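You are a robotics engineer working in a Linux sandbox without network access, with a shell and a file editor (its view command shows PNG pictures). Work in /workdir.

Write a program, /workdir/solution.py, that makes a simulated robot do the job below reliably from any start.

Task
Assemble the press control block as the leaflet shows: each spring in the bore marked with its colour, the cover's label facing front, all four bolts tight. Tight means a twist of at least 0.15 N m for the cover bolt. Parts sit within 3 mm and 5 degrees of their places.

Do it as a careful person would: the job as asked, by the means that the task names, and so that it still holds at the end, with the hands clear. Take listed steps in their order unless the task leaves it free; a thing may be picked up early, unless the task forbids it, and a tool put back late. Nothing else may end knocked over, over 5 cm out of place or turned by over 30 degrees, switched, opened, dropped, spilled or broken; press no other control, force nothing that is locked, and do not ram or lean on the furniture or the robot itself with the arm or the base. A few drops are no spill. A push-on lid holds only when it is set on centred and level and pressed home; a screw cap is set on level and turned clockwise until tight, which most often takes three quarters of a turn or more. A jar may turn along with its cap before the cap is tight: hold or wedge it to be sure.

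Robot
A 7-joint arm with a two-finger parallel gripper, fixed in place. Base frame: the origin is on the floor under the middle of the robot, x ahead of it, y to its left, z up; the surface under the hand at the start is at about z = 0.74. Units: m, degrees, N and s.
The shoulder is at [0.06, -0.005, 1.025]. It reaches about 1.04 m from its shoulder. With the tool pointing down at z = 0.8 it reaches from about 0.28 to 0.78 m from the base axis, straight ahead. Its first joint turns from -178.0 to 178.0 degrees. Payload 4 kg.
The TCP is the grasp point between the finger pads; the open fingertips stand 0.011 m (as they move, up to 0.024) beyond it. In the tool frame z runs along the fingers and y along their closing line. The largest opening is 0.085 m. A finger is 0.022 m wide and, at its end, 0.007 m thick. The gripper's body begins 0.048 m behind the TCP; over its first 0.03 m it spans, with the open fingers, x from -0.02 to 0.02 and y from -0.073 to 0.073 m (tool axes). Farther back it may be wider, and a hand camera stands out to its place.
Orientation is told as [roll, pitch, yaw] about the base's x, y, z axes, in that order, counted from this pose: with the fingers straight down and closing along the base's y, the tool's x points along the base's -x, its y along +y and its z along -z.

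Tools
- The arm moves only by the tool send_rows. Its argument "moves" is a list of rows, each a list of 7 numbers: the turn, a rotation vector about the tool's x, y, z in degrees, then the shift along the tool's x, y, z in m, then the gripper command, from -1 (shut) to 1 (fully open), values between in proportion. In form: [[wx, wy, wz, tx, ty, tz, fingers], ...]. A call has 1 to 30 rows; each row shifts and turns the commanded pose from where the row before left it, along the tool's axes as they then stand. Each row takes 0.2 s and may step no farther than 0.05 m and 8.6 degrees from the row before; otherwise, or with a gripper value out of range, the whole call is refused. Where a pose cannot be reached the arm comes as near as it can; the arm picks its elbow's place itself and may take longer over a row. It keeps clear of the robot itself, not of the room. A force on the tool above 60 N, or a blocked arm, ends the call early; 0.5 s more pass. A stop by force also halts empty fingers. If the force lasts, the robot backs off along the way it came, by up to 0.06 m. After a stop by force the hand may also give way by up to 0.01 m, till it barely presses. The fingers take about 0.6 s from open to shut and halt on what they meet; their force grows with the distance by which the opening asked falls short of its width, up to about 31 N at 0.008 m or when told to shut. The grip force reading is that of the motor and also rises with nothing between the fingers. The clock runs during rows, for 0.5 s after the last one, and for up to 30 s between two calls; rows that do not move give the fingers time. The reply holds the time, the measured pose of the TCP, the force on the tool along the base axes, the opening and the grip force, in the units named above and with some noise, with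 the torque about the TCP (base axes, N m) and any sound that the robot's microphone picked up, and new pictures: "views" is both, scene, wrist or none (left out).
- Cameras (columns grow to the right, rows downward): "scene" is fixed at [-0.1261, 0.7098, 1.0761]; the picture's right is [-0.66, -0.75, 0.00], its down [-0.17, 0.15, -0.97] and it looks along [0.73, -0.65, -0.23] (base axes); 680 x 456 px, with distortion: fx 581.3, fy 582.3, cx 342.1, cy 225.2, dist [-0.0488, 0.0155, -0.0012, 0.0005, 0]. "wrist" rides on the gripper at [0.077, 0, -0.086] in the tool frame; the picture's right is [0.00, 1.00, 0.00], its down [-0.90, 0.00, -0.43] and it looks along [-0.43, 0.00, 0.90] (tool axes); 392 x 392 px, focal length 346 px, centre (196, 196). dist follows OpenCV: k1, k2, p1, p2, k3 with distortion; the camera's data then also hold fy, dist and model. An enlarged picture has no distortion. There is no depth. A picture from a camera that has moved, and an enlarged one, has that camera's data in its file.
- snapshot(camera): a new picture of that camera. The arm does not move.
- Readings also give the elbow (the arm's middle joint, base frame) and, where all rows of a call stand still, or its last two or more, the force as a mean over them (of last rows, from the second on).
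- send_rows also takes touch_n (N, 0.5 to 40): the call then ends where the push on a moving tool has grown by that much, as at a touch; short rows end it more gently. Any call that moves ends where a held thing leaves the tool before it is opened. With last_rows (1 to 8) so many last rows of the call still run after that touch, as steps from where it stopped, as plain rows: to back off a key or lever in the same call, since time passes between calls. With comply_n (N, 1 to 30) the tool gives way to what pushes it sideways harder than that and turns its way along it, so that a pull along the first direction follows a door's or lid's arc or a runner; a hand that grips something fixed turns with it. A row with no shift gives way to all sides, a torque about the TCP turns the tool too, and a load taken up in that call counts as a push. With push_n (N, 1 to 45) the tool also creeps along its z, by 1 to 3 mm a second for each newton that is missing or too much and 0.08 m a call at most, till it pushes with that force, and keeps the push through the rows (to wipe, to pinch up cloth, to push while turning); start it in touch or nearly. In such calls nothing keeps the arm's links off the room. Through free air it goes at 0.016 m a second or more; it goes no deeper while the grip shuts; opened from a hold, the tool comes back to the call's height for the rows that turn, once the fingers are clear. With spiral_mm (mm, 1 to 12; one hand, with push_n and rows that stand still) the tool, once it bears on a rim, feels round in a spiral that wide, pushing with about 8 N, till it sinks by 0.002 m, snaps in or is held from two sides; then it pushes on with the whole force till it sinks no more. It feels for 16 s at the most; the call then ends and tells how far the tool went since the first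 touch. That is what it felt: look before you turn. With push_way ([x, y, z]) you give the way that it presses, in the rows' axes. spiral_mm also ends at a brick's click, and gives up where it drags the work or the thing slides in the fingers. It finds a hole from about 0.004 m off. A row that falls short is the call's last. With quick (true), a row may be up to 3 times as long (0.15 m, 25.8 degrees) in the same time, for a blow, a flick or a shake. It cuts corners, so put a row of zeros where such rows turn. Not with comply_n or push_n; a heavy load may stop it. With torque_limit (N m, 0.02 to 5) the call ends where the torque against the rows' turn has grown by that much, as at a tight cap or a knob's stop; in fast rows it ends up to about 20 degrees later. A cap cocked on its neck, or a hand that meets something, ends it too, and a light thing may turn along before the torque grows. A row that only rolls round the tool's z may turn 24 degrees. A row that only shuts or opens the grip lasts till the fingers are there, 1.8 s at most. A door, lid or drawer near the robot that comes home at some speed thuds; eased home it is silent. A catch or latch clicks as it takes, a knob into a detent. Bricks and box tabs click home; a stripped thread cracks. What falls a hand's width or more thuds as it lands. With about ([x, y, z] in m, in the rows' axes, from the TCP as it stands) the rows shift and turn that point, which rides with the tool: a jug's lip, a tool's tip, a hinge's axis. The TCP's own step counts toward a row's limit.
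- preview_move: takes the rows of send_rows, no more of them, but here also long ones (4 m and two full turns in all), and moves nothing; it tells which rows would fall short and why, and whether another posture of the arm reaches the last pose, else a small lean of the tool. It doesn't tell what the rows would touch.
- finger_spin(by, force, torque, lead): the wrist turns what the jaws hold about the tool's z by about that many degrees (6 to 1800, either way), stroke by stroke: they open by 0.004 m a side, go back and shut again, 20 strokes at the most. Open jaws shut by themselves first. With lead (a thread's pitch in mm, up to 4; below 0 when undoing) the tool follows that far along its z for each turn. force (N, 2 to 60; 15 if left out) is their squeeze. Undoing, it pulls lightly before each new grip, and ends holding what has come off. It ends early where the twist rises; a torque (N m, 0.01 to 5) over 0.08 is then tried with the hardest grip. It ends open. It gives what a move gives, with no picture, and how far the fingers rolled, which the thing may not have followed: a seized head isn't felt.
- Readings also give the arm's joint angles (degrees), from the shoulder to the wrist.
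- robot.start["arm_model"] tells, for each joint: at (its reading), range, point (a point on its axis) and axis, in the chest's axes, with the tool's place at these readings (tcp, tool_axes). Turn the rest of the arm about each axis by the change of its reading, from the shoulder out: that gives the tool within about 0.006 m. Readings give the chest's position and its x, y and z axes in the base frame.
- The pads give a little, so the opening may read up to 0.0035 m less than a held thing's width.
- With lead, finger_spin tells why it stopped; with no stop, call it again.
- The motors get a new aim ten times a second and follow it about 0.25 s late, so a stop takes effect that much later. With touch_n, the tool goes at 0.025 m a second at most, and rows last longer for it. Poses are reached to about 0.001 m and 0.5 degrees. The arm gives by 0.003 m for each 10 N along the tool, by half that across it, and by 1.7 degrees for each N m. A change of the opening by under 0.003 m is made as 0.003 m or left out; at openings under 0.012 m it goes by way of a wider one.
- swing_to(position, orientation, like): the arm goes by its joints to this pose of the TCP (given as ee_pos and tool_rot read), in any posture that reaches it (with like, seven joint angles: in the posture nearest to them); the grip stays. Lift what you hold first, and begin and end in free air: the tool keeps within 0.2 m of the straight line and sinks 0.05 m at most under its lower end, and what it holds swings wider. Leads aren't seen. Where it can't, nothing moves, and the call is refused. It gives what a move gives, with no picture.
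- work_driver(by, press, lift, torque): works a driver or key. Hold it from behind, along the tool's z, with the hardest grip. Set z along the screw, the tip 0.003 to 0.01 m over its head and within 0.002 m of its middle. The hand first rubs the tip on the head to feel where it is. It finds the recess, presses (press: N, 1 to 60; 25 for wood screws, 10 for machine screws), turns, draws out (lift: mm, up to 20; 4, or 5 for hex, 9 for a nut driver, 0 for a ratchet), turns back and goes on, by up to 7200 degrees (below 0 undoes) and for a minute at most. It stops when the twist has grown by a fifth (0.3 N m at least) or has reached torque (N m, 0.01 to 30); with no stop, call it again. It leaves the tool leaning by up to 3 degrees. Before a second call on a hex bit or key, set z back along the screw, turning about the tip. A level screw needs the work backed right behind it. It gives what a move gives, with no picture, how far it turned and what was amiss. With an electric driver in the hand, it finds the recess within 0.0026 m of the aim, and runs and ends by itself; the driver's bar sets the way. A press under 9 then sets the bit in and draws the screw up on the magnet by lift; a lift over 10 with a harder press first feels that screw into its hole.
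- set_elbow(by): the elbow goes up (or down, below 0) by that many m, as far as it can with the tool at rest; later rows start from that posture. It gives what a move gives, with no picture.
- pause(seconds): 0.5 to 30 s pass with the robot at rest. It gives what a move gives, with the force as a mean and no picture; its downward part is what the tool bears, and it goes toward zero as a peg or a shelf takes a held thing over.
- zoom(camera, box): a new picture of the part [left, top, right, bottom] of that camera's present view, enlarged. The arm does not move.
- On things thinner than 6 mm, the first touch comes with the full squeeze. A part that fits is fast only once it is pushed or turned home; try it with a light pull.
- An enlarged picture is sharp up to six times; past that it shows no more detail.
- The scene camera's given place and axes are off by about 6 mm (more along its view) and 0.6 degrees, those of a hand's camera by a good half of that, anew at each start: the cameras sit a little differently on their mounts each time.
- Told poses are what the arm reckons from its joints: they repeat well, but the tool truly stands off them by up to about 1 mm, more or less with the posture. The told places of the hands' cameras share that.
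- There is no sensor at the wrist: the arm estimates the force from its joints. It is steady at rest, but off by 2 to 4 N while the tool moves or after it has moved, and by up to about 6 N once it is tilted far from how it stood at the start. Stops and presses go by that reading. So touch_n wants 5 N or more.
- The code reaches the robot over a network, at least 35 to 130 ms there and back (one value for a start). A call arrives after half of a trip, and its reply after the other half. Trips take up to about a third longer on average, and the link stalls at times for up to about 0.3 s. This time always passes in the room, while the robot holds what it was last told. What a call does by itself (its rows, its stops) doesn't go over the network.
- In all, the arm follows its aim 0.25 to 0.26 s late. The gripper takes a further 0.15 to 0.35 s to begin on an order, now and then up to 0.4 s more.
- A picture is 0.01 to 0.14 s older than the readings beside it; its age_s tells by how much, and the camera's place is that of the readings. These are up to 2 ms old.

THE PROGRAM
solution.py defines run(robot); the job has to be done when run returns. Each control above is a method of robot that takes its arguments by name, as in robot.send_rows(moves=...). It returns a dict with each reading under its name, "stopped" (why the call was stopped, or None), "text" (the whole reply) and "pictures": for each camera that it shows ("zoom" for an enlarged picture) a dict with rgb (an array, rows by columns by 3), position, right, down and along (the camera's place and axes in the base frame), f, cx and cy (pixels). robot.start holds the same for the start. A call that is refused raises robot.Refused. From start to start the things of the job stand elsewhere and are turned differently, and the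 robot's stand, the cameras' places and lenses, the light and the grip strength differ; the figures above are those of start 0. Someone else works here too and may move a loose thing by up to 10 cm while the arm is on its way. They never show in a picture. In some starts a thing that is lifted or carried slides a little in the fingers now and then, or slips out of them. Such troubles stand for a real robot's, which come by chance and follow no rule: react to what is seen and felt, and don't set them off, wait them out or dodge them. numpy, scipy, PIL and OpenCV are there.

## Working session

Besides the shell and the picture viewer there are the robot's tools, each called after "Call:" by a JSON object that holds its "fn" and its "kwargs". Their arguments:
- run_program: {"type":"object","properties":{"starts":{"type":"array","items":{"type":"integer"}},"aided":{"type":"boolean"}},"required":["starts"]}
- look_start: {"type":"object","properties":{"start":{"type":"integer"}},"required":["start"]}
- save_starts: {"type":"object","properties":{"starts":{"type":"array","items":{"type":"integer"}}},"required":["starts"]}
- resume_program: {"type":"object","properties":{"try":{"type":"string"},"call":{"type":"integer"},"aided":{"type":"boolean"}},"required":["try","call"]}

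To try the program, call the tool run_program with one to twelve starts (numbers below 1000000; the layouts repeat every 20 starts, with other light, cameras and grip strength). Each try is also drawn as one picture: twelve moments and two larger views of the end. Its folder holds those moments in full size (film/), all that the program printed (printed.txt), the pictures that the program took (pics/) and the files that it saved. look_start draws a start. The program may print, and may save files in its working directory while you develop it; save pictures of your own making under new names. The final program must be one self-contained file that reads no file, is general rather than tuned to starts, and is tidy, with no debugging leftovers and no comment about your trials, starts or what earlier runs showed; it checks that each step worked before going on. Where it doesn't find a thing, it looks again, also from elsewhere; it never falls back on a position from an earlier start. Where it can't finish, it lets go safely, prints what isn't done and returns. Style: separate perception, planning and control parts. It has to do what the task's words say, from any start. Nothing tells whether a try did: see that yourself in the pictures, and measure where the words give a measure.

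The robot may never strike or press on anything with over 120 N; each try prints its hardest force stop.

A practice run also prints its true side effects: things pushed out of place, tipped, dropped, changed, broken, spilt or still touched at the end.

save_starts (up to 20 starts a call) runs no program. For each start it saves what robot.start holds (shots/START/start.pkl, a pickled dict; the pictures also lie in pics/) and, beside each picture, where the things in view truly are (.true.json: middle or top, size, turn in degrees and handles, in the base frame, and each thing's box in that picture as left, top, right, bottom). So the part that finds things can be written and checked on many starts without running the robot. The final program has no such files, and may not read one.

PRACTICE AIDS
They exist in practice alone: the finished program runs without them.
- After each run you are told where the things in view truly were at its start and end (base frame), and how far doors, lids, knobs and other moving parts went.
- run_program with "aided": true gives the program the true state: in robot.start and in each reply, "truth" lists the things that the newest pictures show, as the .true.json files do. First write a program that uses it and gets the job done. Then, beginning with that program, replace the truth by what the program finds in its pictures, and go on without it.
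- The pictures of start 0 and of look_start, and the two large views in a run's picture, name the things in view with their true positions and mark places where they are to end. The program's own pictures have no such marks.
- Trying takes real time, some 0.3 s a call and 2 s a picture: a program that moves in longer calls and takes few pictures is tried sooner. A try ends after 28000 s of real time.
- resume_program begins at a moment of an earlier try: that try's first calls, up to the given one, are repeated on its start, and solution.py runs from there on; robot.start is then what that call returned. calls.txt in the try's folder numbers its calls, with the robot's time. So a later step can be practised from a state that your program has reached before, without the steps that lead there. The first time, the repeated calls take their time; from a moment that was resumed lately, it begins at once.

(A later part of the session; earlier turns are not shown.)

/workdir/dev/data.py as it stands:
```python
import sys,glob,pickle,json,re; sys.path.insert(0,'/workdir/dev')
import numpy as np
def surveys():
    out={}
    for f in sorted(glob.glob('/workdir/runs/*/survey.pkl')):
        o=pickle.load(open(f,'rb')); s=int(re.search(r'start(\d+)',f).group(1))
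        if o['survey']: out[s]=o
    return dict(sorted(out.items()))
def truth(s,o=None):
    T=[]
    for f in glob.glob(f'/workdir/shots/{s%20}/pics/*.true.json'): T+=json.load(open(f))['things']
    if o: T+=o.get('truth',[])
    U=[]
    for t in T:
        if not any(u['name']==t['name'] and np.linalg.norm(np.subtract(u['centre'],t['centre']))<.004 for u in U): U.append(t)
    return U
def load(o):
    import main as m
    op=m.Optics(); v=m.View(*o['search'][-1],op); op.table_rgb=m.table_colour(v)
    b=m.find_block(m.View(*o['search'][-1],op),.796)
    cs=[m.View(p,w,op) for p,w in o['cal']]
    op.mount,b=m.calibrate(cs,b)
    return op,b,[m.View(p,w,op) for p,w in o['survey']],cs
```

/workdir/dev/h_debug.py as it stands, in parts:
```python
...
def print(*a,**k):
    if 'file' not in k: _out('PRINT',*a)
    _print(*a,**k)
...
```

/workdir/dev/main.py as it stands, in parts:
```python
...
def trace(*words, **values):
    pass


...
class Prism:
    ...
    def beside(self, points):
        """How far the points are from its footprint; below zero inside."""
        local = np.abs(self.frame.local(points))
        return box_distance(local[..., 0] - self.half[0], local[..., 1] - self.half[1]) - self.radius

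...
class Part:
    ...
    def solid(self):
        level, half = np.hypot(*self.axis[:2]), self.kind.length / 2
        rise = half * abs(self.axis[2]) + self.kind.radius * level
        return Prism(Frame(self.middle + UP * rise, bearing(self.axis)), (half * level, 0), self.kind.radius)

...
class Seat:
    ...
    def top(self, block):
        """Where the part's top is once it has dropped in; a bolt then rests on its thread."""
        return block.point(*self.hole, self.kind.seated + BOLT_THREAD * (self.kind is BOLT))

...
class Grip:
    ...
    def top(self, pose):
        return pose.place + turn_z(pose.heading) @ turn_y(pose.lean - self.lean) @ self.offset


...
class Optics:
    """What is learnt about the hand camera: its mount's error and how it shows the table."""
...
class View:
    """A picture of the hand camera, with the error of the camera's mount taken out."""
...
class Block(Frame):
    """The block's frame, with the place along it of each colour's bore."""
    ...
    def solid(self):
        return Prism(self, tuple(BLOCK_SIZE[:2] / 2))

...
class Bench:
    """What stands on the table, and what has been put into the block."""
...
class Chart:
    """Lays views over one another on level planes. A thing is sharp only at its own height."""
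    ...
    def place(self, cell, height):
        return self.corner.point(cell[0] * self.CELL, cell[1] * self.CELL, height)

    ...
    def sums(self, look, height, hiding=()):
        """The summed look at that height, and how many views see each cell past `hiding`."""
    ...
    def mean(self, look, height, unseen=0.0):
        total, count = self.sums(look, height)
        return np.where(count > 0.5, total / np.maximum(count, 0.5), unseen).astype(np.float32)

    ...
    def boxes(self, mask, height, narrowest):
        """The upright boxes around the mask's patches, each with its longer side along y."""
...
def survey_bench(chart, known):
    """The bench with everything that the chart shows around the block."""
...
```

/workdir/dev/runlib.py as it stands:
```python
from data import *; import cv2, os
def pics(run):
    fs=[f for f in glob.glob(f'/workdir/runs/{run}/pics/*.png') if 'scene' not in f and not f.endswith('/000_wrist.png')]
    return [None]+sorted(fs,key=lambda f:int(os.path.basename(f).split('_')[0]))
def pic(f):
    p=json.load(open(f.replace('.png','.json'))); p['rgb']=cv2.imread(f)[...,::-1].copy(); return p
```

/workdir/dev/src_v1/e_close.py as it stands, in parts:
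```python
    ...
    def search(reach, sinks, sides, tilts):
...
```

Call:
{"fn": "run_program", "kwargs": {"starts": [5,60,61,63,66,67,70,72,74,76,78,79], "aided": true}}

```text
start 5: the program ran to its end; ended at 675 s after 497 calls; force stops 0; side effects: none; picture: runs/038_start5/film.png
truly, at the start (base frame, m): valve cage middle [0.687, 0.406, 0.767], turned -149.0 degrees; hollow poppet middle [0.544, 0.595, 0.767], turned -139.0 degrees; green poppet spring middle [0.538, 0.254, 0.759], turned -110.0 degrees; valve cage middle [0.512, 0.523, 0.767], turned -61.0 degrees; hollow poppet middle [0.443, 0.126, 0.767], turned 120.0 degrees; red poppet spring middle [0.605, 0.377, 0.766], turned -90.0 degrees; valve cage middle [0.674, 0.284, 0.767], turned -93.0 degrees; hollow poppet middle [0.768, 0.463, 0.767], turned -158.0 degrees; blue poppet spring middle [0.605, 0.331, 0.766], turned -90.0 degrees; dowel pin middle [0.65, 0.002, 0.755], turned -107.0 degrees; dowel pin middle [0.613, -0.05, 0.755], turned -60.0 degrees; brass orifice middle [0.638, -0.377, 0.752], turned 131.0 degrees; blue control cover middle [0.438, -0.046, 0.756], turned -123.0 degrees; cover bolt middle [0.625, -0.21, 0.771], turned -90.0 degrees; cover bolt middle [0.625, -0.252, 0.771], turned -90.0 degrees; cover bolt middle [0.625, -0.294, 0.771], turned -90.0 degrees
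truly, at the end (base frame, m): blue control cover middle [0.58, 0.1, 0.812], turned -90.0 degrees; cover bolt middle [0.598, 0.018, 0.814], turned -162.0 degrees; cover bolt middle [0.562, 0.182, 0.814], turned 65.0 degrees; cover bolt middle [0.562, 0.018, 0.814], turned 59.0 degrees; cover bolt middle [0.598, 0.182, 0.814], turned 60.0 degrees; steel press block middle [0.58, 0.1, 0.768], turned -90.0 degrees; press control leaflet middle [0.853, 0.14, 0.873], turned -78.0 degrees; red hex key middle [0.535, -0.31, 0.785], turned -90.0 degrees
poppet in the blue bore: it slipped out of the fingers
The block is assembled.
sim 675 real 689 pics 97

start 60: the program ran to its end; ended at 602 s after 443 calls; force stops 0; side effects: none; picture: runs/038_start60/film.png
truly, at the start (base frame, m): valve cage middle [0.666, 0.271, 0.767], turned -66.0 degrees; hollow poppet middle [0.434, 0.325, 0.767], turned -10.0 degrees; green poppet spring middle [0.605, 0.335, 0.766], turned -90.0 degrees; valve cage middle [0.682, 0.334, 0.767], turned 115.0 degrees; hollow poppet middle [0.68, 0.412, 0.767], turned -100.0 degrees; red poppet spring middle [0.605, 0.427, 0.766], turned -90.0 degrees; valve cage middle [0.359, 0.377, 0.767], turned 57.0 degrees; hollow poppet middle [0.453, 0.199, 0.767], turned -92.0 degrees; blue poppet spring middle [0.605, 0.381, 0.766], turned -90.0 degrees; dowel pin middle [0.717, 0.024, 0.755], turned -172.0 degrees; dowel pin middle [0.711, -0.098, 0.755], turned -154.0 degrees; brass orifice middle [0.513, 0.109, 0.752], turned 154.0 degrees; blue control cover middle [0.492, -0.079, 0.756], turned 47.0 degrees; cover bolt middle [0.625, -0.16, 0.771], turned -90.0 degrees; cover bolt middle [0.625, -0.202, 0.771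], turned -90.0 degrees; cover bolt middle [0.625, -0.244, 0.771], turned -90.0 degrees
truly, at the end (base frame, m): blue control cover middle [0.58, 0.15, 0.812], turned -90.0 degrees; cover bolt middle [0.562, 0.232, 0.814], turned 61.0 degrees; cover bolt middle [0.598, 0.068, 0.814], turned 15.0 degrees; cover bolt middle [0.562, 0.068, 0.814], turned 61.0 degrees; cover bolt middle [0.598, 0.232, 0.814], turned 69.0 degrees; steel press block middle [0.58, 0.15, 0.768], turned -90.0 degrees; press control leaflet middle [0.862, 0.281, 0.873], turned -89.0 degrees; red hex key middle [0.535, -0.26, 0.785], turned -90.0 degrees
cover: it slipped out of the fingers
The block is assembled.
sim 602 real 638 pics 88

start 61: the program ran to its end; ended at 680 s after 490 calls; force stops 0; side effects: none; picture: runs/038_start61/film.png
truly, at the start (base frame, m): valve cage middle [0.397, 0.27, 0.767], turned 119.0 degrees; hollow poppet middle [0.44, 0.363, 0.767], turned 18.0 degrees; green poppet spring middle [0.659, 0.174, 0.759], turned -38.0 degrees; valve cage middle [0.469, 0.131, 0.767], turned 98.0 degrees; hollow poppet middle [0.493, 0.377, 0.767], turned -101.0 degrees; red poppet spring middle [0.605, 0.327, 0.766], turned -90.0 degrees; valve cage middle [0.537, 0.235, 0.767], turned -142.0 degrees; hollow poppet middle [0.84, 0.381, 0.767], turned -127.0 degrees; blue poppet spring middle [0.605, 0.281, 0.766], turned -90.0 degrees; dowel pin middle [0.458, -0.204, 0.755], turned 56.0 degrees; dowel pin middle [0.585, -0.078, 0.755], turned -1.0 degrees; brass orifice middle [0.558, -0.424, 0.752], turned 96.0 degrees; blue control cover middle [0.553, -0.216, 0.756], turned -82.0 degrees; cover bolt middle [0.625, -0.26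, 0.771], turned -90.0 degrees; cover bolt middle [0.625, -0.302, 0.771], turned -90.0 degrees; cover bolt middle [0.625, -0.344, 0.771], turned -90.0 degrees
truly, at the end (base frame, m): blue control cover middle [0.58, 0.05, 0.812], turned -90.0 degrees; cover bolt middle [0.598, -0.032, 0.814], turned -156.0 degrees; cover bolt middle [0.562, 0.132, 0.814], turned 63.0 degrees; cover bolt middle [0.562, -0.032, 0.814], turned -119.0 degrees; cover bolt middle [0.598, 0.132, 0.814], turned 59.0 degrees; steel press block middle [0.58, 0.05, 0.768], turned -90.0 degrees; press control leaflet middle [0.838, -0.013, 0.873], turned -103.0 degrees; red hex key middle [0.535, -0.36, 0.785], turned -90.0 degrees
poppet in the green bore: it slipped out of the fingers
The block is assembled.
sim 680 real 671 pics 94

start 63: the program ran to its end; ended at 570 s after 436 calls; force stops 0; side effects: none; picture: runs/038_start63/film.png
truly, at the start (base frame, m): valve cage middle [0.402, 0.187, 0.767], turned -72.0 degrees; hollow poppet middle [0.733, 0.233, 0.767], turned -101.0 degrees; green poppet spring middle [0.605, 0.235, 0.766], turned -90.0 degrees; valve cage middle [0.769, 0.317, 0.767], turned 27.0 degrees; hollow poppet middle [0.786, 0.233, 0.767], turned -49.0 degrees; red poppet spring middle [0.605, 0.327, 0.766], turned -90.0 degrees; valve cage middle [0.686, 0.146, 0.767], turned 9.0 degrees; hollow poppet middle [0.494, 0.233, 0.767], turned 70.0 degrees; blue poppet spring middle [0.605, 0.281, 0.766], turned -90.0 degrees; dowel pin middle [0.504, 0.041, 0.755], turned 61.0 degrees; dowel pin middle [0.653, -0.074, 0.755], turned -93.0 degrees; brass orifice middle [0.679, -0.065, 0.752], turned 62.0 degrees; blue control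 cover middle [0.438, -0.072, 0.756], turned -81.0 degrees; cover bolt middle [0.625, -0.26, 0.771], turned -90.0 degrees; cover bolt middle [0.625, -0.302, 0.771], turned -90.0 degrees; cover bolt middle [0.625, -0.344, 0.771], turned -90.0 degrees
truly, at the end (base frame, m): blue control cover middle [0.58, 0.051, 0.812], turned -90.0 degrees; cover bolt middle [0.562, 0.132, 0.814], turned 55.0 degrees; cover bolt middle [0.598, -0.032, 0.814], turned -157.0 degrees; cover bolt middle [0.562, -0.032, 0.814], turned -112.0 degrees; cover bolt middle [0.598, 0.132, 0.814], turned 53.0 degrees; steel press block middle [0.58, 0.05, 0.768], turned -90.0 degrees; press control leaflet middle [0.899, -0.045, 0.873], turned -95.0 degrees; red hex key middle [0.535, -0.36, 0.785], turned -90.0 degrees
blue spring: the blue spring is not where it was
The block is assembled.
sim 570 real 625 pics 88

start 66: the program ran to its end; ended at 585 s after 423 calls; force stops 0; side effects: none; picture: runs/038_start66/film.png
truly, at the start (base frame, m): valve cage middle [0.408, 0.228, 0.767], turned 117.0 degrees; hollow poppet middle [0.5, 0.453, 0.767], turned 177.0 degrees; green poppet spring middle [0.67, 0.18, 0.759], turned -107.0 degrees; valve cage middle [0.38, 0.425, 0.767], turned -97.0 degrees; hollow poppet middle [0.558, 0.258, 0.767], turned 51.0 degrees; red poppet spring middle [0.605, 0.327, 0.766], turned -90.0 degrees; valve cage middle [0.683, 0.286, 0.767], turned -138.0 degrees; hollow poppet middle [0.654, 0.517, 0.767], turned 85.0 degrees; blue poppet spring middle [0.605, 0.281, 0.766], turned -90.0 degrees; dowel pin middle [0.721, -0.32, 0.755], turned -54.0 degrees; dowel pin middle [0.67, 0.149, 0.755], turned 125.0 degrees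; brass orifice middle [0.682, -0.037, 0.752], turned 113.0 degrees; blue control cover middle [0.516, -0.163, 0.756], turned 95.0 degrees; cover bolt middle [0.625, -0.26, 0.771], turned -90.0 degrees; cover bolt middle [0.625, -0.302, 0.771], turned -90.0 degrees; cover bolt middle [0.625, -0.344, 0.771], turned -90.0 degrees
truly, at the end (base frame, m): blue control cover middle [0.581, 0.051, 0.812], turned -90.0 degrees; cover bolt middle [0.598, -0.032, 0.814], turned 18.0 degrees; cover bolt middle [0.562, 0.132, 0.814], turned 63.0 degrees; cover bolt middle [0.562, -0.032, 0.814], turned -113.0 degrees; cover bolt middle [0.598, 0.132, 0.814], turned 55.0 degrees; steel press block middle [0.58, 0.05, 0.768], turned -90.0 degrees; press control leaflet middle [0.868, 0.177, 0.873], turned -80.0 degrees; red hex key middle [0.535, -0.36, 0.785], turned -90.0 degrees
The block is assembled.
sim 585 real 597 pics 76

start 67: the program ran to its end; ended at 661 s after 496 calls; force stops 0; side effects: none; picture: runs/038_start67/film.png
truly, at the start (base frame, m): valve cage middle [0.451, 0.154, 0.767], turned 176.0 degrees; hollow poppet middle [0.445, 0.226, 0.767], turned -38.0 degrees; green poppet spring middle [0.605, 0.285, 0.766], turned -90.0 degrees; valve cage middle [0.685, 0.273, 0.767], turned 15.0 degrees; hollow poppet middle [0.692, 0.215, 0.767], turned 8.0 degrees; red poppet spring middle [0.605, 0.377, 0.766], turned -90.0 degrees; valve cage middle [0.447, 0.298, 0.767], turned 36.0 degrees; hollow poppet middle [0.674, 0.115, 0.767], turned -88.0 degrees; blue poppet spring middle [0.605, 0.331, 0.766], turned -90.0 degrees; dowel pin middle [0.476, -0.084, 0.755], turned 34.0 degrees; dowel pin middle [0.452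, -0.015, 0.755], turned 103.0 degrees; brass orifice middle [0.651, -0.083, 0.752], turned -115.0 degrees; blue control cover middle [0.561, -0.128, 0.756], turned -93.0 degrees; cover bolt middle [0.625, -0.21, 0.771], turned -90.0 degrees; cover bolt middle [0.625, -0.252, 0.771], turned -90.0 degrees; cover bolt middle [0.625, -0.294, 0.771], turned -90.0 degrees
truly, at the end (base frame, m): blue control cover middle [0.58, 0.1, 0.812], turned -90.0 degrees; cover bolt middle [0.598, 0.018, 0.814], turned -159.0 degrees; cover bolt middle [0.562, 0.182, 0.814], turned 68.0 degrees; cover bolt middle [0.562, 0.018, 0.814], turned -118.0 degrees; cover bolt middle [0.598, 0.182, 0.814], turned 59.0 degrees; steel press block middle [0.58, 0.1, 0.768], turned -90.0 degrees; press control leaflet middle [0.863, 0.235, 0.873], turned -83.0 degrees; red hex key middle [0.535, -0.31, 0.785], turned -90.0 degrees
cage in the green bore: it slipped out of the fingers
The block is assembled.
sim 661 real 654 pics 93

start 70: the program ran to its end; ended at 727 s after 554 calls; force stops 0; side effects: none; picture: runs/038_start70/film.png
truly, at the start (base frame, m): valve cage middle [0.498, 0.19, 0.767], turned -52.0 degrees; hollow poppet middle [0.568, 0.539, 0.767], turned -42.0 degrees; green poppet spring middle [0.684, 0.178, 0.759], turned -160.0 degrees; valve cage middle [0.444, 0.356, 0.767], turned 46.0 degrees; hollow poppet middle [0.48, 0.083, 0.767], turned 124.0 degrees; red poppet spring middle [0.605, 0.327, 0.766], turned -90.0 degrees; valve cage middle [0.705, 0.321, 0.767], turned 6.0 degrees; hollow poppet middle [0.388, 0.324, 0.767], turned 2.0 degrees; blue poppet spring middle [0.605, 0.281, 0.766], turned -90.0 degrees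; dowel pin middle [0.47, -0.08, 0.755], turned 89.0 degrees; dowel pin middle [0.709, -0.163, 0.755], turned -70.0 degrees; brass orifice middle [0.493, 0.008, 0.752], turned -127.0 degrees; blue control cover middle [0.505, -0.213, 0.756], turned 61.0 degrees; cover bolt middle [0.625, -0.26, 0.771], turned -90.0 degrees; cover bolt middle [0.625, -0.302, 0.771], turned -90.0 degrees; cover bolt middle [0.625, -0.344, 0.771], turned -90.0 degrees
truly, at the end (base frame, m): blue control cover middle [0.58, 0.05, 0.812], turned -90.0 degrees; cover bolt middle [0.598, -0.032, 0.814], turned 21.0 degrees; cover bolt middle [0.562, 0.132, 0.814], turned 67.0 degrees; cover bolt middle [0.562, -0.032, 0.814], turned -108.0 degrees; cover bolt middle [0.598, 0.132, 0.814], turned 63.0 degrees; steel press block middle [0.58, 0.05, 0.768], turned -90.0 degrees; press control leaflet middle [0.872, 0.144, 0.873], turned -86.0 degrees; red hex key middle [0.535, -0.36, 0.785], turned -90.0 degrees
dowel 2: it slipped out of the fingers
cover: it slipped out of the fingers
The block is assembled.
sim 727 real 745 pics 113

start 72: the program ran to its end; ended at 584 s after 421 calls; force stops 0; side effects: none; picture: runs/038_start72/film.png
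truly, at the start (base frame, m): valve cage middle [0.739, 0.388, 0.767], turned -3.0 degrees; hollow poppet middle [0.542, 0.254, 0.767], turned -85.0 degrees; green poppet spring middle [0.605, 0.235, 0.766], turned -90.0 degrees; valve cage middle [0.681, 0.079, 0.767], turned 129.0 degrees; hollow poppet middle [0.539, 0.176, 0.767], turned -176.0 degrees; red poppet spring middle [0.605, 0.327, 0.766], turned -90.0 degrees; valve cage middle [0.743, 0.447, 0.767], turned -110.0 degrees; hollow poppet middle [0.495, 0.199, 0.767], turned 152.0 degrees; blue poppet spring middle [0.605, 0.281, 0.766], turned -90.0 degrees; dowel pin middle [0.498, 0.035, 0.755], turned 150.0 degrees; dowel pin middle [0.594, -0.35, 0.755], turned 38.0 degrees; brass orifice middle [0.709, -0.064, 0.752], turned -85.0 degrees; blue control cover middle [0.482, -0.172, 0.756], turned -62.0 degrees; cover bolt middle [0.625, -0.26, 0.771], turned -90.0 degrees; cover bolt middle [0.625, -0.302, 0.771], turned -90.0 degrees; cover bolt middle [0.625, -0.344, 0.771], turned -90.0 degrees
truly, at the end (base frame, m): blue control cover middle [0.579, 0.05, 0.812], turned -90.0 degrees; cover bolt middle [0.598, -0.032, 0.814], turned 22.0 degrees; cover bolt middle [0.562, 0.132, 0.814], turned 52.0 degrees; cover bolt middle [0.562, -0.032, 0.814], turned -111.0 degrees; cover bolt middle [0.598, 0.132, 0.814], turned 58.0 degrees; steel press block middle [0.58, 0.05, 0.768], turned -90.0 degrees; press control leaflet middle [0.875, 0.126, 0.873], turned -100.0 degrees; red hex key middle [0.535, -0.36, 0.785], turned -90.0 degrees
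The block is assembled.
sim 584 real 581 pics 75

start 74: the program ran to its end; ended at 557 s after 396 calls; force stops 0; side effects: none; picture: runs/038_start74/film.png
truly, at the start (base frame, m): valve cage middle [0.688, 0.15, 0.767], turned -140.0 degrees; hollow poppet middle [0.745, 0.555, 0.767], turned 119.0 degrees; green poppet spring middle [0.605, 0.335, 0.766], turned -90.0 degrees; valve cage middle [0.545, 0.541, 0.767], turned 156.0 degrees; hollow poppet middle [0.669, 0.427, 0.767], turned -101.0 degrees; red poppet spring middle [0.605, 0.427, 0.766], turned -90.0 degrees; valve cage middle [0.68, 0.26, 0.767], turned -45.0 degrees; hollow poppet middle [0.398, 0.411, 0.767], turned -83.0 degrees; blue poppet spring middle [0.605, 0.381, 0.766], turned -90.0 degrees; dowel pin middle [0.679, -0.059, 0.755], turned -163.0 degrees; dowel pin middle [0.492, 0.08, 0.755], turned -35.0 degrees; brass orifice middle [0.44, 0.091, 0.752], turned 110.0 degrees; blue control cover middle [0.558, -0.064, 0.756], turned -98.0 degrees; cover bolt middle [0.625, -0.16, 0.771], turned -90.0 degrees; cover bolt middle [0.625, -0.202, 0.771], turned -90.0 degrees; cover bolt middle [0.625, -0.244, 0.771], turned -90.0 degrees
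truly, at the end (base frame, m): blue control cover middle [0.581, 0.15, 0.812], turned -90.0 degrees; cover bolt middle [0.562, 0.232, 0.814], turned 61.0 degrees; cover bolt middle [0.599, 0.068, 0.814], turned 6.0 degrees; cover bolt middle [0.563, 0.068, 0.814], turned 61.0 degrees; cover bolt middle [0.598, 0.232, 0.814], turned 59.0 degrees; steel press block middle [0.58, 0.15, 0.768], turned -90.0 degrees; press control leaflet middle [0.882, 0.066, 0.873], turned -89.0 degrees; red hex key middle [0.535, -0.26, 0.785], turned -90.0 degrees
The block is assembled.
sim 557 real 614 pics 73

start 76: the program ran to its end; ended at 689 s after 507 calls; force stops 0; side effects: none; picture: runs/038_start76/film.png
truly, at the start (base frame, m): valve cage middle [0.477, 0.467, 0.767], turned -14.0 degrees; hollow poppet middle [0.457, 0.53, 0.767], turned -1.0 degrees; green poppet spring middle [0.7, 0.155, 0.759], turned -105.0 degrees; valve cage middle [0.543, 0.219, 0.767], turned 90.0 degrees; hollow poppet middle [0.699, 0.229, 0.767], turned 75.0 degrees; red poppet spring middle [0.655, 0.427, 0.766], turned -90.0 degrees; valve cage middle [0.449, 0.252, 0.767], turned -114.0 degrees; hollow poppet middle [0.804, 0.427, 0.767], turned 61.0 degrees; blue poppet spring middle [0.655, 0.381, 0.766], turned -90.0 degrees; dowel pin middle [0.724, 0.191, 0.755], turned 157.0 degrees; dowel pin middle [0.713, -0.096, 0.755], turned 105.0 degrees; brass orifice middle [0.524, 0.039, 0.752], turned 127.0 degrees; blue control cover middle [0.502, -0.104, 0.756], turned -55.0 degrees; cover bolt middle [0.675, -0.16, 0.771], turned -90.0 degrees; cover bolt middle [0.675, -0.202, 0.771], turned -90.0 degrees; cover bolt middle [0.675, -0.244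, 0.771], turned -90.0 degrees
truly, at the end (base frame, m): blue control cover middle [0.63, 0.15, 0.812], turned -90.0 degrees; cover bolt middle [0.648, 0.068, 0.814], turned 11.0 degrees; cover bolt middle [0.612, 0.232, 0.814], turned 76.0 degrees; cover bolt middle [0.612, 0.068, 0.814], turned 59.0 degrees; cover bolt middle [0.648, 0.232, 0.814], turned 66.0 degrees; steel press block middle [0.63, 0.15, 0.768], turned -90.0 degrees; press control leaflet middle [0.921, 0.032, 0.873], turned -73.0 degrees; red hex key middle [0.585, -0.26, 0.785], turned -90.0 degrees
cover: the fingers did not close on it
cover: it slipped out of the fingers
The block is assembled.
sim 689 real 745 pics 106

start 78: the program ran to its end; ended at 564 s after 394 calls; force stops 0; side effects: none; picture: runs/038_start78/film.png
truly, at the start (base frame, m): valve cage middle [0.752, 0.422, 0.767], turned 22.0 degrees; hollow poppet middle [0.391, 0.034, 0.767], turned 161.0 degrees; green poppet spring middle [0.493, 0.14, 0.759], turned -27.0 degrees; valve cage middle [0.674, 0.179, 0.767], turned 166.0 degrees; hollow poppet middle [0.754, 0.282, 0.767], turned 92.0 degrees; red poppet spring middle [0.605, 0.277, 0.766], turned -90.0 degrees; valve cage middle [0.71, 0.339, 0.767], turned -177.0 degrees; hollow poppet middle [0.5, 0.419, 0.767], turned -20.0 degrees; blue poppet spring middle [0.605, 0.231, 0.766], turned -90.0 degrees; dowel pin middle [0.724, -0.136, 0.755], turned -19.0 degrees; dowel pin middle [0.526, -0.125, 0.755], turned 64.0 degrees; brass orifice middle [0.473, -0.166, 0.752], turned -88.0 degrees; blue control cover middle [0.527, -0.247, 0.756], turned -88.0 degrees; cover bolt middle [0.625, -0.31, 0.771], turned -90.0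 degrees; cover bolt middle [0.625, -0.352, 0.771], turned -90.0 degrees; cover bolt middle [0.625, -0.394, 0.771], turned -90.0 degrees
truly, at the end (base frame, m): blue control cover middle [0.58, 0.0, 0.812], turned -90.0 degrees; cover bolt middle [0.562, 0.082, 0.814], turned 28.0 degrees; cover bolt middle [0.562, -0.082, 0.814], turned -117.0 degrees; cover bolt middle [0.598, 0.082, 0.814], turned 62.0 degrees; cover bolt middle [0.598, -0.082, 0.814], turned -139.0 degrees; steel press block middle [0.58, 0.0, 0.768], turned -90.0 degrees; press control leaflet middle [0.905, -0.084, 0.873], turned -71.0 degrees; red hex key middle [0.535, -0.41, 0.785], turned -90.0 degrees
The block is assembled.
sim 564 real 570 pics 73

start 79: the program ran to its end; ended at 560 s after 424 calls; force stops 0; side effects: none; picture: runs/038_start79/film.png
truly, at the start (base frame, m): valve cage middle [0.271, 0.507, 0.767], turned -36.0 degrees; hollow poppet middle [0.159, 0.54, 0.767], turned 130.0 degrees; valve cage middle [0.181, 0.651, 0.767], turned 171.0 degrees; hollow poppet middle [0.253, 0.387, 0.767], turned -72.0 degrees; red poppet spring middle [0.267, 0.659, 0.766], turned -45.0 degrees; valve cage middle [0.155, 0.447, 0.767], turned -126.0 degrees; hollow poppet middle [0.315, 0.757, 0.767], turned 134.0 degrees; blue poppet spring middle [0.3, 0.626, 0.766], turned -45.0 degrees; dowel pin middle [0.728, 0.139, 0.755], turned -132.0 degrees; dowel pin middle [0.744, 0.311, 0.755], turned -14.0 degrees; brass orifice middle [0.566, 0.181, 0.752], turned 168.0 degrees; blue control cover middle [0.42, 0.259, 0.756], turned -16.0 degrees; cover bolt middle [0.697, 0.258, 0.771], turned -45.0 degrees; cover bolt middle [0.726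, 0.228, 0.771], turned -45.0 degrees; cover bolt middle [0.756, 0.199, 0.771], turned -45.0 degrees; cover bolt middle [0.786, 0.169, 0.771], turned -45.0 degrees
truly, at the end (base frame, m): blue control cover middle [0.446, 0.446, 0.812], turned -45.0 degrees; cover bolt middle [0.401, 0.516, 0.814], turned 108.0 degrees; cover bolt middle [0.491, 0.375, 0.814], turned -63.0 degrees; cover bolt middle [0.375, 0.491, 0.814], turned 117.0 degrees; cover bolt middle [0.516, 0.4, 0.814], turned -106.0 degrees; steel press block middle [0.446, 0.446, 0.768], turned -45.0 degrees; red hex key middle [0.704, 0.124, 0.785], turned -45.0 degrees
The block is assembled.
sim 560 real 623 pics 77
```

```bash
cd /workdir; for s in 60 70 76; do echo == $s; grep -v "standing\|lead\|ribs" runs/038_start$s/trace.txt | sed -n '/STEP cover/,/STEP bolt 1/p' | cut -c1-190; done; echo == 63;  grep -v "lead\|ribs" runs/038_start63/trace.txt | sed -n '/STEP blue spring/,/STEP orifice/p' | cut -c1-190 | head -20
```

```text
== 60
395 p57 STEP cover
402 p58 cover share=0.98 moved=[-0.66, 0.74, -0.84] yaw=0.29 
402 p58 label evidence=0.32 
404 p59 cover share=0.94 moved=[0.24, 0.31, -0.03] yaw=-0.03 
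410 p59 took width=56.0 short=0.0 
412 p59 STOP send_rows stopped in row 6: the held thing left the tool; the commanded pose is now the measured one [0.5053, -0.0663, 0.8756] 0.0408
412 p59 SOUND heard thud
412 p59 PRINT cover: it slipped out of the fingers
419 p60 block moved=[0.21, -0.52, 0.0] yaw=0.01 
445 p72 stock 4 [] 
454 p73 cover share=0.99 moved=[-0.66, 0.38, -0.66] yaw=0.16 
454 p73 label evidence=0.32 
457 p74 cover share=0.96 moved=[-0.1, 0.23, 0.09] yaw=-0.01 
461 p74 took width=56.0 short=0.0 
468 p75 HAND cover top=[612.56, 150.75, 863.82] heading=90.28 TRUE d=[0.2, -0.4, -0.8] tilt=0 yaw=-90.0
468 p75 grip share=0.99 shift=[-0.12, -0.07, -0.79] tilt=-0.5 
468 p75 marks n=2.0 shift=[0.07, -0.48, 0.0] 
472 p75 cover on short=0.0 force=[-0.1, 0.6, -2.8] 
474 p76 cover share=0.95 moved=[0.38, -0.04, -0.56] yaw=0.22 
474 p76 STEP bolt 1
== 70
524 p82 STEP cover
530 p83 cover share=0.98 moved=[-0.61, -0.57, -0.57] yaw=-0.14 
530 p83 label evidence=0.34 
533 p84 cover share=0.91 moved=[0.33, -0.07, -0.17] yaw=0.03 
543 p84 took width=56.0 short=0.0 
545 p84 STOP send_rows stopped in row 4: the held thing left the tool; the commanded pose is now the measured one [0.5056, -0.211, 0.8772] 0.0304
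545 p84 PRINT cover: it slipped out of the fingers
552 p85 block moved=[-0.2, 0.16, 0.0] yaw=0.06 
576 p97 stock 4 [] 
586 p98 cover share=0.99 moved=[-0.53, -0.78, -0.02] yaw=-0.14 
586 p98 label evidence=0.33 
589 p99 cover share=0.93 moved=[0.19, -0.08, -0.59] yaw=-0.01 
594 p99 took width=56.0 short=0.0 
601 p100 HAND cover top=[613.24, 50.71, 864.37] heading=89.85 TRUE d=[0.3, 0.2, -0.4] tilt=0 yaw=-90.0
601 p100 grip share=0.9 shift=[0.04, -0.02, -0.01] tilt=-0.61 
601 p100 marks n=2.0 shift=[-0.41, 0.28, 0.0] 
604 p100 cover on short=0.0 force=[-0.9, -0.1, -3.6] 
606 p101 cover share=0.96 moved=[0.23, -0.33, -0.64] yaw=-0.19 
606 p101 STEP bolt 1
== 76
414 p60 STEP cover
419 p61 cover share=0.89 moved=[-2.67, -0.75, -0.61] yaw=0.17 
419 p61 label evidence=0.24 
421 p62 cover share=0.88 moved=[0.09, 0.17, 0.05] yaw=0.11 
429 p62 PRINT cover: the fingers did not close on it
437 p63 block moved=[0.08, -0.46, 0.0] yaw=-0.04 
463 p75 stock 4 [] 
474 p76 cover share=0.87 moved=[-0.78, 0.98, -0.44] yaw=-0.51 
474 p76 label evidence=0.23 
476 p77 cover share=0.87 moved=[0.08, 0.12, -0.08] yaw=0.12 
484 p77 took width=56.2 short=0.0 
485 p77 STOP send_rows stopped in row 5: the held thing left the tool; the commanded pose is now the measured one [0.4853, -0.1825, 0.8765] 0.0
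485 p77 PRINT cover: it slipped out of the fingers
494 p78 block moved=[0.16, -0.49, 0.0] yaw=0.02 
519 p90 stock 4 [] 
529 p91 cover share=0.87 moved=[-0.65, 0.63, -0.69] yaw=0.18 
529 p91 label evidence=0.23 
531 p92 cover share=0.86 moved=[-0.16, 0.49, 0.02] yaw=0.05 
540 p92 took width=56.2 short=0.0 
545 p92 elbow q=[35.4, 57.8, 54.2, 61.0, -43.9, 80.0, -79.0] to=[20.1, 50.6, 15.2, 60.1, -12.6, 70.8, -95.7] 
546 p93 HAND cover top=[661.21, 149.56, 864.22] heading=90.07 TRUE d=[-0.6, -0.8, -0.2] tilt=0 yaw=-90.0
546 p93 grip share=0.7 shift=[-0.88, -0.71, 0.36] tilt=-1.0 
546 p93 marks n=2.0 shift=[0.26, 0.86, 0.0] 
550 p93 cover on short=0.0 force=[0.1, 0.5, -4.1] 
553 p94 cover share=0.83 moved=[-0.08, -0.21, -0.33] yaw=0.2 
553 p94 STEP bolt 1
== 63
279 p45 STEP blue spring
284 p46 locate blue spring share=0.31 moved=[5.03, 4.75, 0.0] painted=1.0 
286 p47 locate blue spring share=0.43 moved=[5.22, 4.51, 0.0] painted=1.0 
286 p47 PRINT blue spring: the blue spring is not where it was
295 p48 block moved=[-0.16, -0.18, 0.0] yaw=0.28 
319 p60 stock 8 [] 
326 p61 locate blue spring share=0.79 moved=[0.86, 0.49, 0.0] painted=1.0 
326 p61 plan blue spring lean=0.0 roll=0.0 top=[606.26, 280.28, 784.91] 
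336 p61 took width=11.9 short=0.0 
342 p62 HAND blue spring top=[580.65, -7.42, 870.4] heading=89.2 TRUE d=[2.4, -0.3, 0.6] tilt=2 yaw=153.0
342 p62 marks n=1.0 shift=[0.01, 0.34, 0.0] 
342 p62 mouth share=0.74 moved=[-0.1, 0.28, 0.0] 
349 p62 insert short=0.0 entry=22.71 force=[-0.7, 1.4, 1.7] 
352 p63 seated blue spring coil=1.0 above=0.0 
352 p63 SEAT blue spring top=[580.02, -6.88, 821.91] TRUE d=[1.0, 1.9, 0.1] tilt=0 yaw=164.0
352 p63 STEP orifice
```

```bash
cd /workdir; grep -m1 stock runs/038_start63/trace.txt | cut -c1-700; awk '$1>420 && $1<431' runs/038_start76/joints.txt | cut -c1-170; cd dev; python3 - <<'EOF'
from runlib import *
P=pics('038_start63'); Q=pics('038_start76')
ims=[cv2.resize(cv2.imread(f),(392,392)) for f in [P[46],P[47],P[61],Q[62],Q[63],Q[77],Q[78],Q[93]]]
cv2.imwrite('t.png',np.vstack([np.hstack(ims[:4]),np.hstack(ims[4:8])]))
EOF
```

```text
54 p21 stock [('cage', [0.686, 0.144]), ('orifice', [0.68, -0.066]), ('cage', [0.769, 0.314]), ('poppet', [0.734, 0.232]), ('poppet', [0.786, 0.231]), ('blue spring', [0.605, 0.28]), ('bolt', [0.625, -0.386]), ('cage', [0.403, 0.186]), ('red spring', [0.606, 0.326]), ('bolt', [0.626, -0.346]), ('green spring', [0.605, 0.233]), ('poppet', [0.494, 0.231]), ('dowel', [0.505, 0.041]), ('dowel', [0.653, -0.076]), ('bolt', [0.625, -0.262]), ('bolt', [0.625, -0.304]), ('blue spring', [0.43, -0.162]), ('dowel', [0.309, 0.515]), ('blue spring', [0.403, 0.01]), ('blue spring', [0.412, -0.042]), ('blue spring', [0.406, -0.014])] 
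421.1 send_rows [0.504, -0.1064, 0.8298] [6.2, 37.4, 30.0, 102.6, -24.7, 46.7, -18.6]
422.1 send_rows [0.504, -0.1067, 0.8059] [5.1, 39.7, 28.5, 103.7, -26.5, 43.2, -17.4]
424.1 send_rows [0.5036, -0.1065, 0.7702] [3.3, 43.5, 25.7, 104.8, -28.8, 38.4, -15.1]
425.1 send_rows [0.505, -0.1063, 0.7706] [3.4, 43.5, 25.9, 104.6, -28.9, 38.6, -15.6]
426.1 send_rows [0.5039, -0.1067, 0.7706] [3.6, 43.4, 25.9, 105.0, -28.8, 38.1, -15.5]
427.5 send_rows [0.5039, -0.1068, 0.7705] [3.6, 43.4, 25.9, 104.9, -28.7, 38.2, -15.5]
428.9 send_rows [0.5039, -0.1068, 0.7705] [3.6, 43.4, 25.9, 104.9, -28.7, 38.2, -15.5]
430.4 send_rows [0.5034, -0.1066, 0.9405] [10.4, 28.0, 35.7, 94.9, -17.7, 62.7, -24.5]
```

View /workdir/dev/t.png

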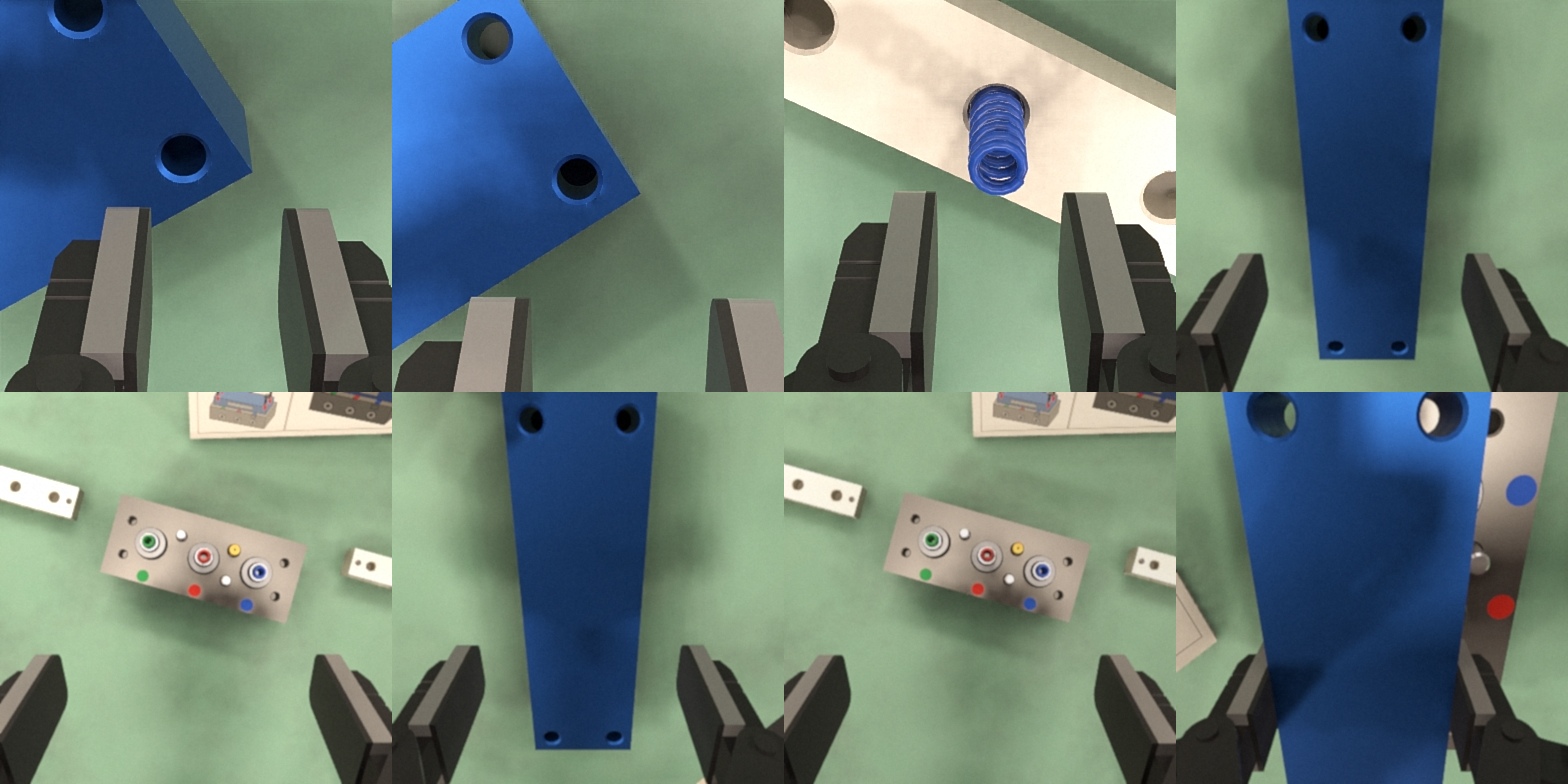

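```bash
cd /workdir/dev; cat > resurvey.py <<'EOF'
from runlib import *; from exam import *
import main as M
def rebuild(run):
    P=pics(run); st=pickle.load(open(f'/workdir/runs/{run}/states.pkl','rb'))
    st=[s for s in st if s['name']!='survey'][0]
    n=int(re.search(r'p(\d+) stock',open(f'/workdir/runs/{run}/trace.txt').read()).group(1))
    o=M.Optics(*st['optics']); b=M.Block(*st['bench']['block'])
    V=[M.View(pic(f),.085,o) for f in P[1:n+1]]
    V=[v for v in V if abs(v.place[2]-1.17)<.025]
    return V,b,st
if __name__=='__main__':
    V,b,st=rebuild(sys.argv[1]); print(len(V))
    ch=M.Chart(V,b); B=M.survey_bench(ch,M.Bench(b)); print(B.cover)
    blue=ch.mean('blue',.032); tot,cnt=ch.sums('blue',.032)
    for box in ch.boxes(cv2.blur(blue,(3,3))>.7,.032,.018): print(np.round(box.frame.origin,3),np.round(np.array(box.half)*2000))
    rgb=np.dstack([blue,ch.bare*.6,np.clip(cnt/6,0,1)])
    cv2.imwrite('t.png',np.hstack([cv2.resize((rgb*255).astype(np.uint8),(490,784)),np.vstack([np.hstack([V[i].rgb,V[i+1].rgb]) for i in (2,4)])[...,::-1].astype(np.uint8)]))
EOF
python3 resurvey.py 038_start63
```

```text
12
Frame(origin=array([ 0.44089547, -0.07217549,  0.77190596]), yaw=np.float64(8.861282904905437))
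[0.856 0.    0.772] [16. 18.]
[ 0.441 -0.072  0.772] [ 63. 187.]
[ 0.925 -0.165  0.772] [20. 22.]
[ 0.819 -0.167  0.772] [ 30. 109.]
```

View /workdir/dev/t.png

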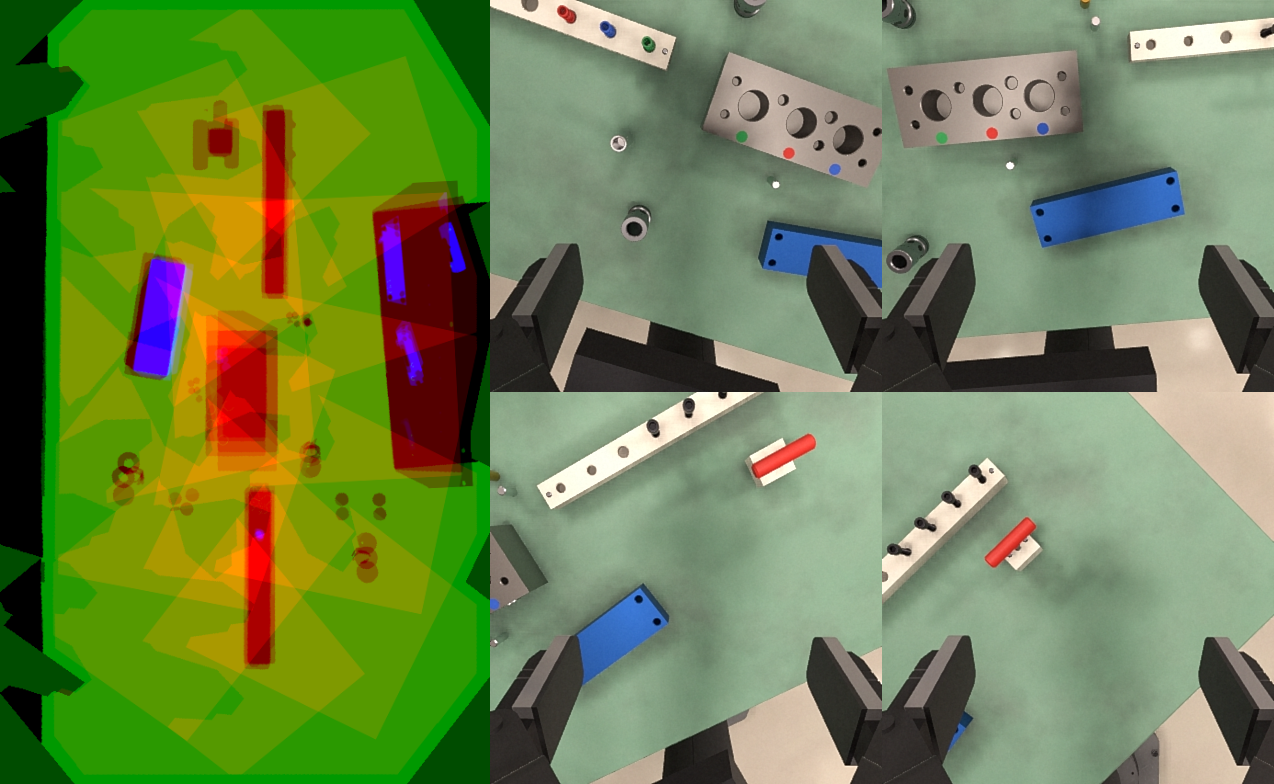

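```bash
cd /workdir/dev; python3 - <<'EOF'
from resurvey import *
V,b,st=rebuild('038_start63')
print(st['bench']['cover'], st['bench']['leaflet'])
ch=M.Chart(V,b); B=M.survey_bench(ch,M.Bench(b)); print([(p.kind.name,np.round(p.top[:2],3).tolist()) for p in B.parts][-6:])
for f in sorted(glob.glob('/workdir/runs/03[5-9]*/states.pkl')):
    st=[s for s in pickle.load(open(f,'rb')) if s['name']!='survey']
    if st:
        s=st[0]['bench']; print(f.split('/')[-2],'cover' if s['cover'] else 'NOCOVER',len(s['parts']),len(s['racks']),len(s['key']),bool(s['leaflet']),end=' | ')
EOF
```

```text
None (array([ 0.8019992 , -0.03516751,  0.73990596]), np.float64(-5.6010402838763))
[('bolt', [0.626, -0.346]), ('green spring', [0.605, 0.233]), ('dowel', [0.654, -0.076]), ('dowel', [0.505, 0.041]), ('bolt', [0.625, -0.262]), ('bolt', [0.625, -0.304])]
035_start41 cover 16 2 2 True | 035_start43 NOCOVER 19 2 2 True | 035_start44 cover 16 2 2 True | 035_start45 cover 16 2 2 True | 036_start46 cover 16 2 2 True | 036_start47 cover 16 2 2 True | 036_start48 cover 16 2 2 True | 036_start50 cover 16 2 2 True | 036_start51 cover 16 2 2 True | 036_start53 cover 16 2 2 True | 036_start55 cover 16 2 2 True | 036_start56 cover 16 2 2 True | 036_start57 cover 16 2 2 True | 036_start58 cover 16 2 2 True | 036_start59 cover 16 2 2 True | 037_start29 cover 16 2 2 True | 037_start4 cover 16 2 2 True | 037_start42 cover 16 2 2 True | 037_start5 cover 16 2 2 True | 038_start5 cover 16 2 2 True | 038_start60 cover 16 2 2 True | 038_start61 cover 16 2 2 True | 038_start63 NOCOVER 21 2 2 True | 038_start66 cover 16 2 2 True | 038_start67 cover 16 2 2 True | 038_start70 cover 16 2 2 True | 038_start72 cover 16 2 2 True | 038_start74 cover 16 2 2 True | 038_start76 cover 16 2 2 True | 038_start78 cover 16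 2 2 True | 038_start79 cover 16 2 2 True | 
```

```bash
cd /workdir/dev; python3 - <<'EOF'
from exam import *
import os
n=0
for f in sorted(glob.glob('/workdir/runs/03[5-9]*/trace.txt')+glob.glob('/workdir/runs/027*/trace.txt')):
    sp=f.replace('trace.txt','states.pkl')
    if not os.path.exists(sp): continue
    S=pickle.load(open(sp,'rb'))
    if not S: continue
    n+=1; b=m.Block(*S[-1]['bench']['block']); t0=None; step=''
    for l in open(f):
        if ' took ' in l: t0=float(l.split()[0])
        if 'STEP' in l: step=l.split()[3]
        if 'left the tool' in l:
            p=np.array(eval(re.search(r'\[.*\]',l).group(0)))
            print(f.split('/')[-2][4:],step,'dt=%.0f beside=%.0f'%(float(l.split()[0])-t0,b.solid.beside(p)*1000),end=' | ')
print(n)
EOF
```

```text
start20 cage dt=2 beside=84 | start20 bolt dt=4 beside=28 | start20 bolt dt=3 beside=17 | start43 poppet dt=1 beside=127 | start43 poppet dt=2 beside=178 | start43 bolt dt=3 beside=23 | start43 bolt dt=3 beside=86 | start45 dowel dt=3 beside=9 | start53 poppet dt=2 beside=70 | start55 cage dt=2 beside=196 | start4 cage dt=3 beside=48 | start5 poppet dt=2 beside=36 | start5 poppet dt=1 beside=294 | start60 cover dt=2 beside=122 | start61 poppet dt=3 beside=-41 | start67 cage dt=1 beside=83 | start70 dowel dt=3 beside=51 | start70 cover dt=2 beside=165 | start76 cover dt=1 beside=254 | 35
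```

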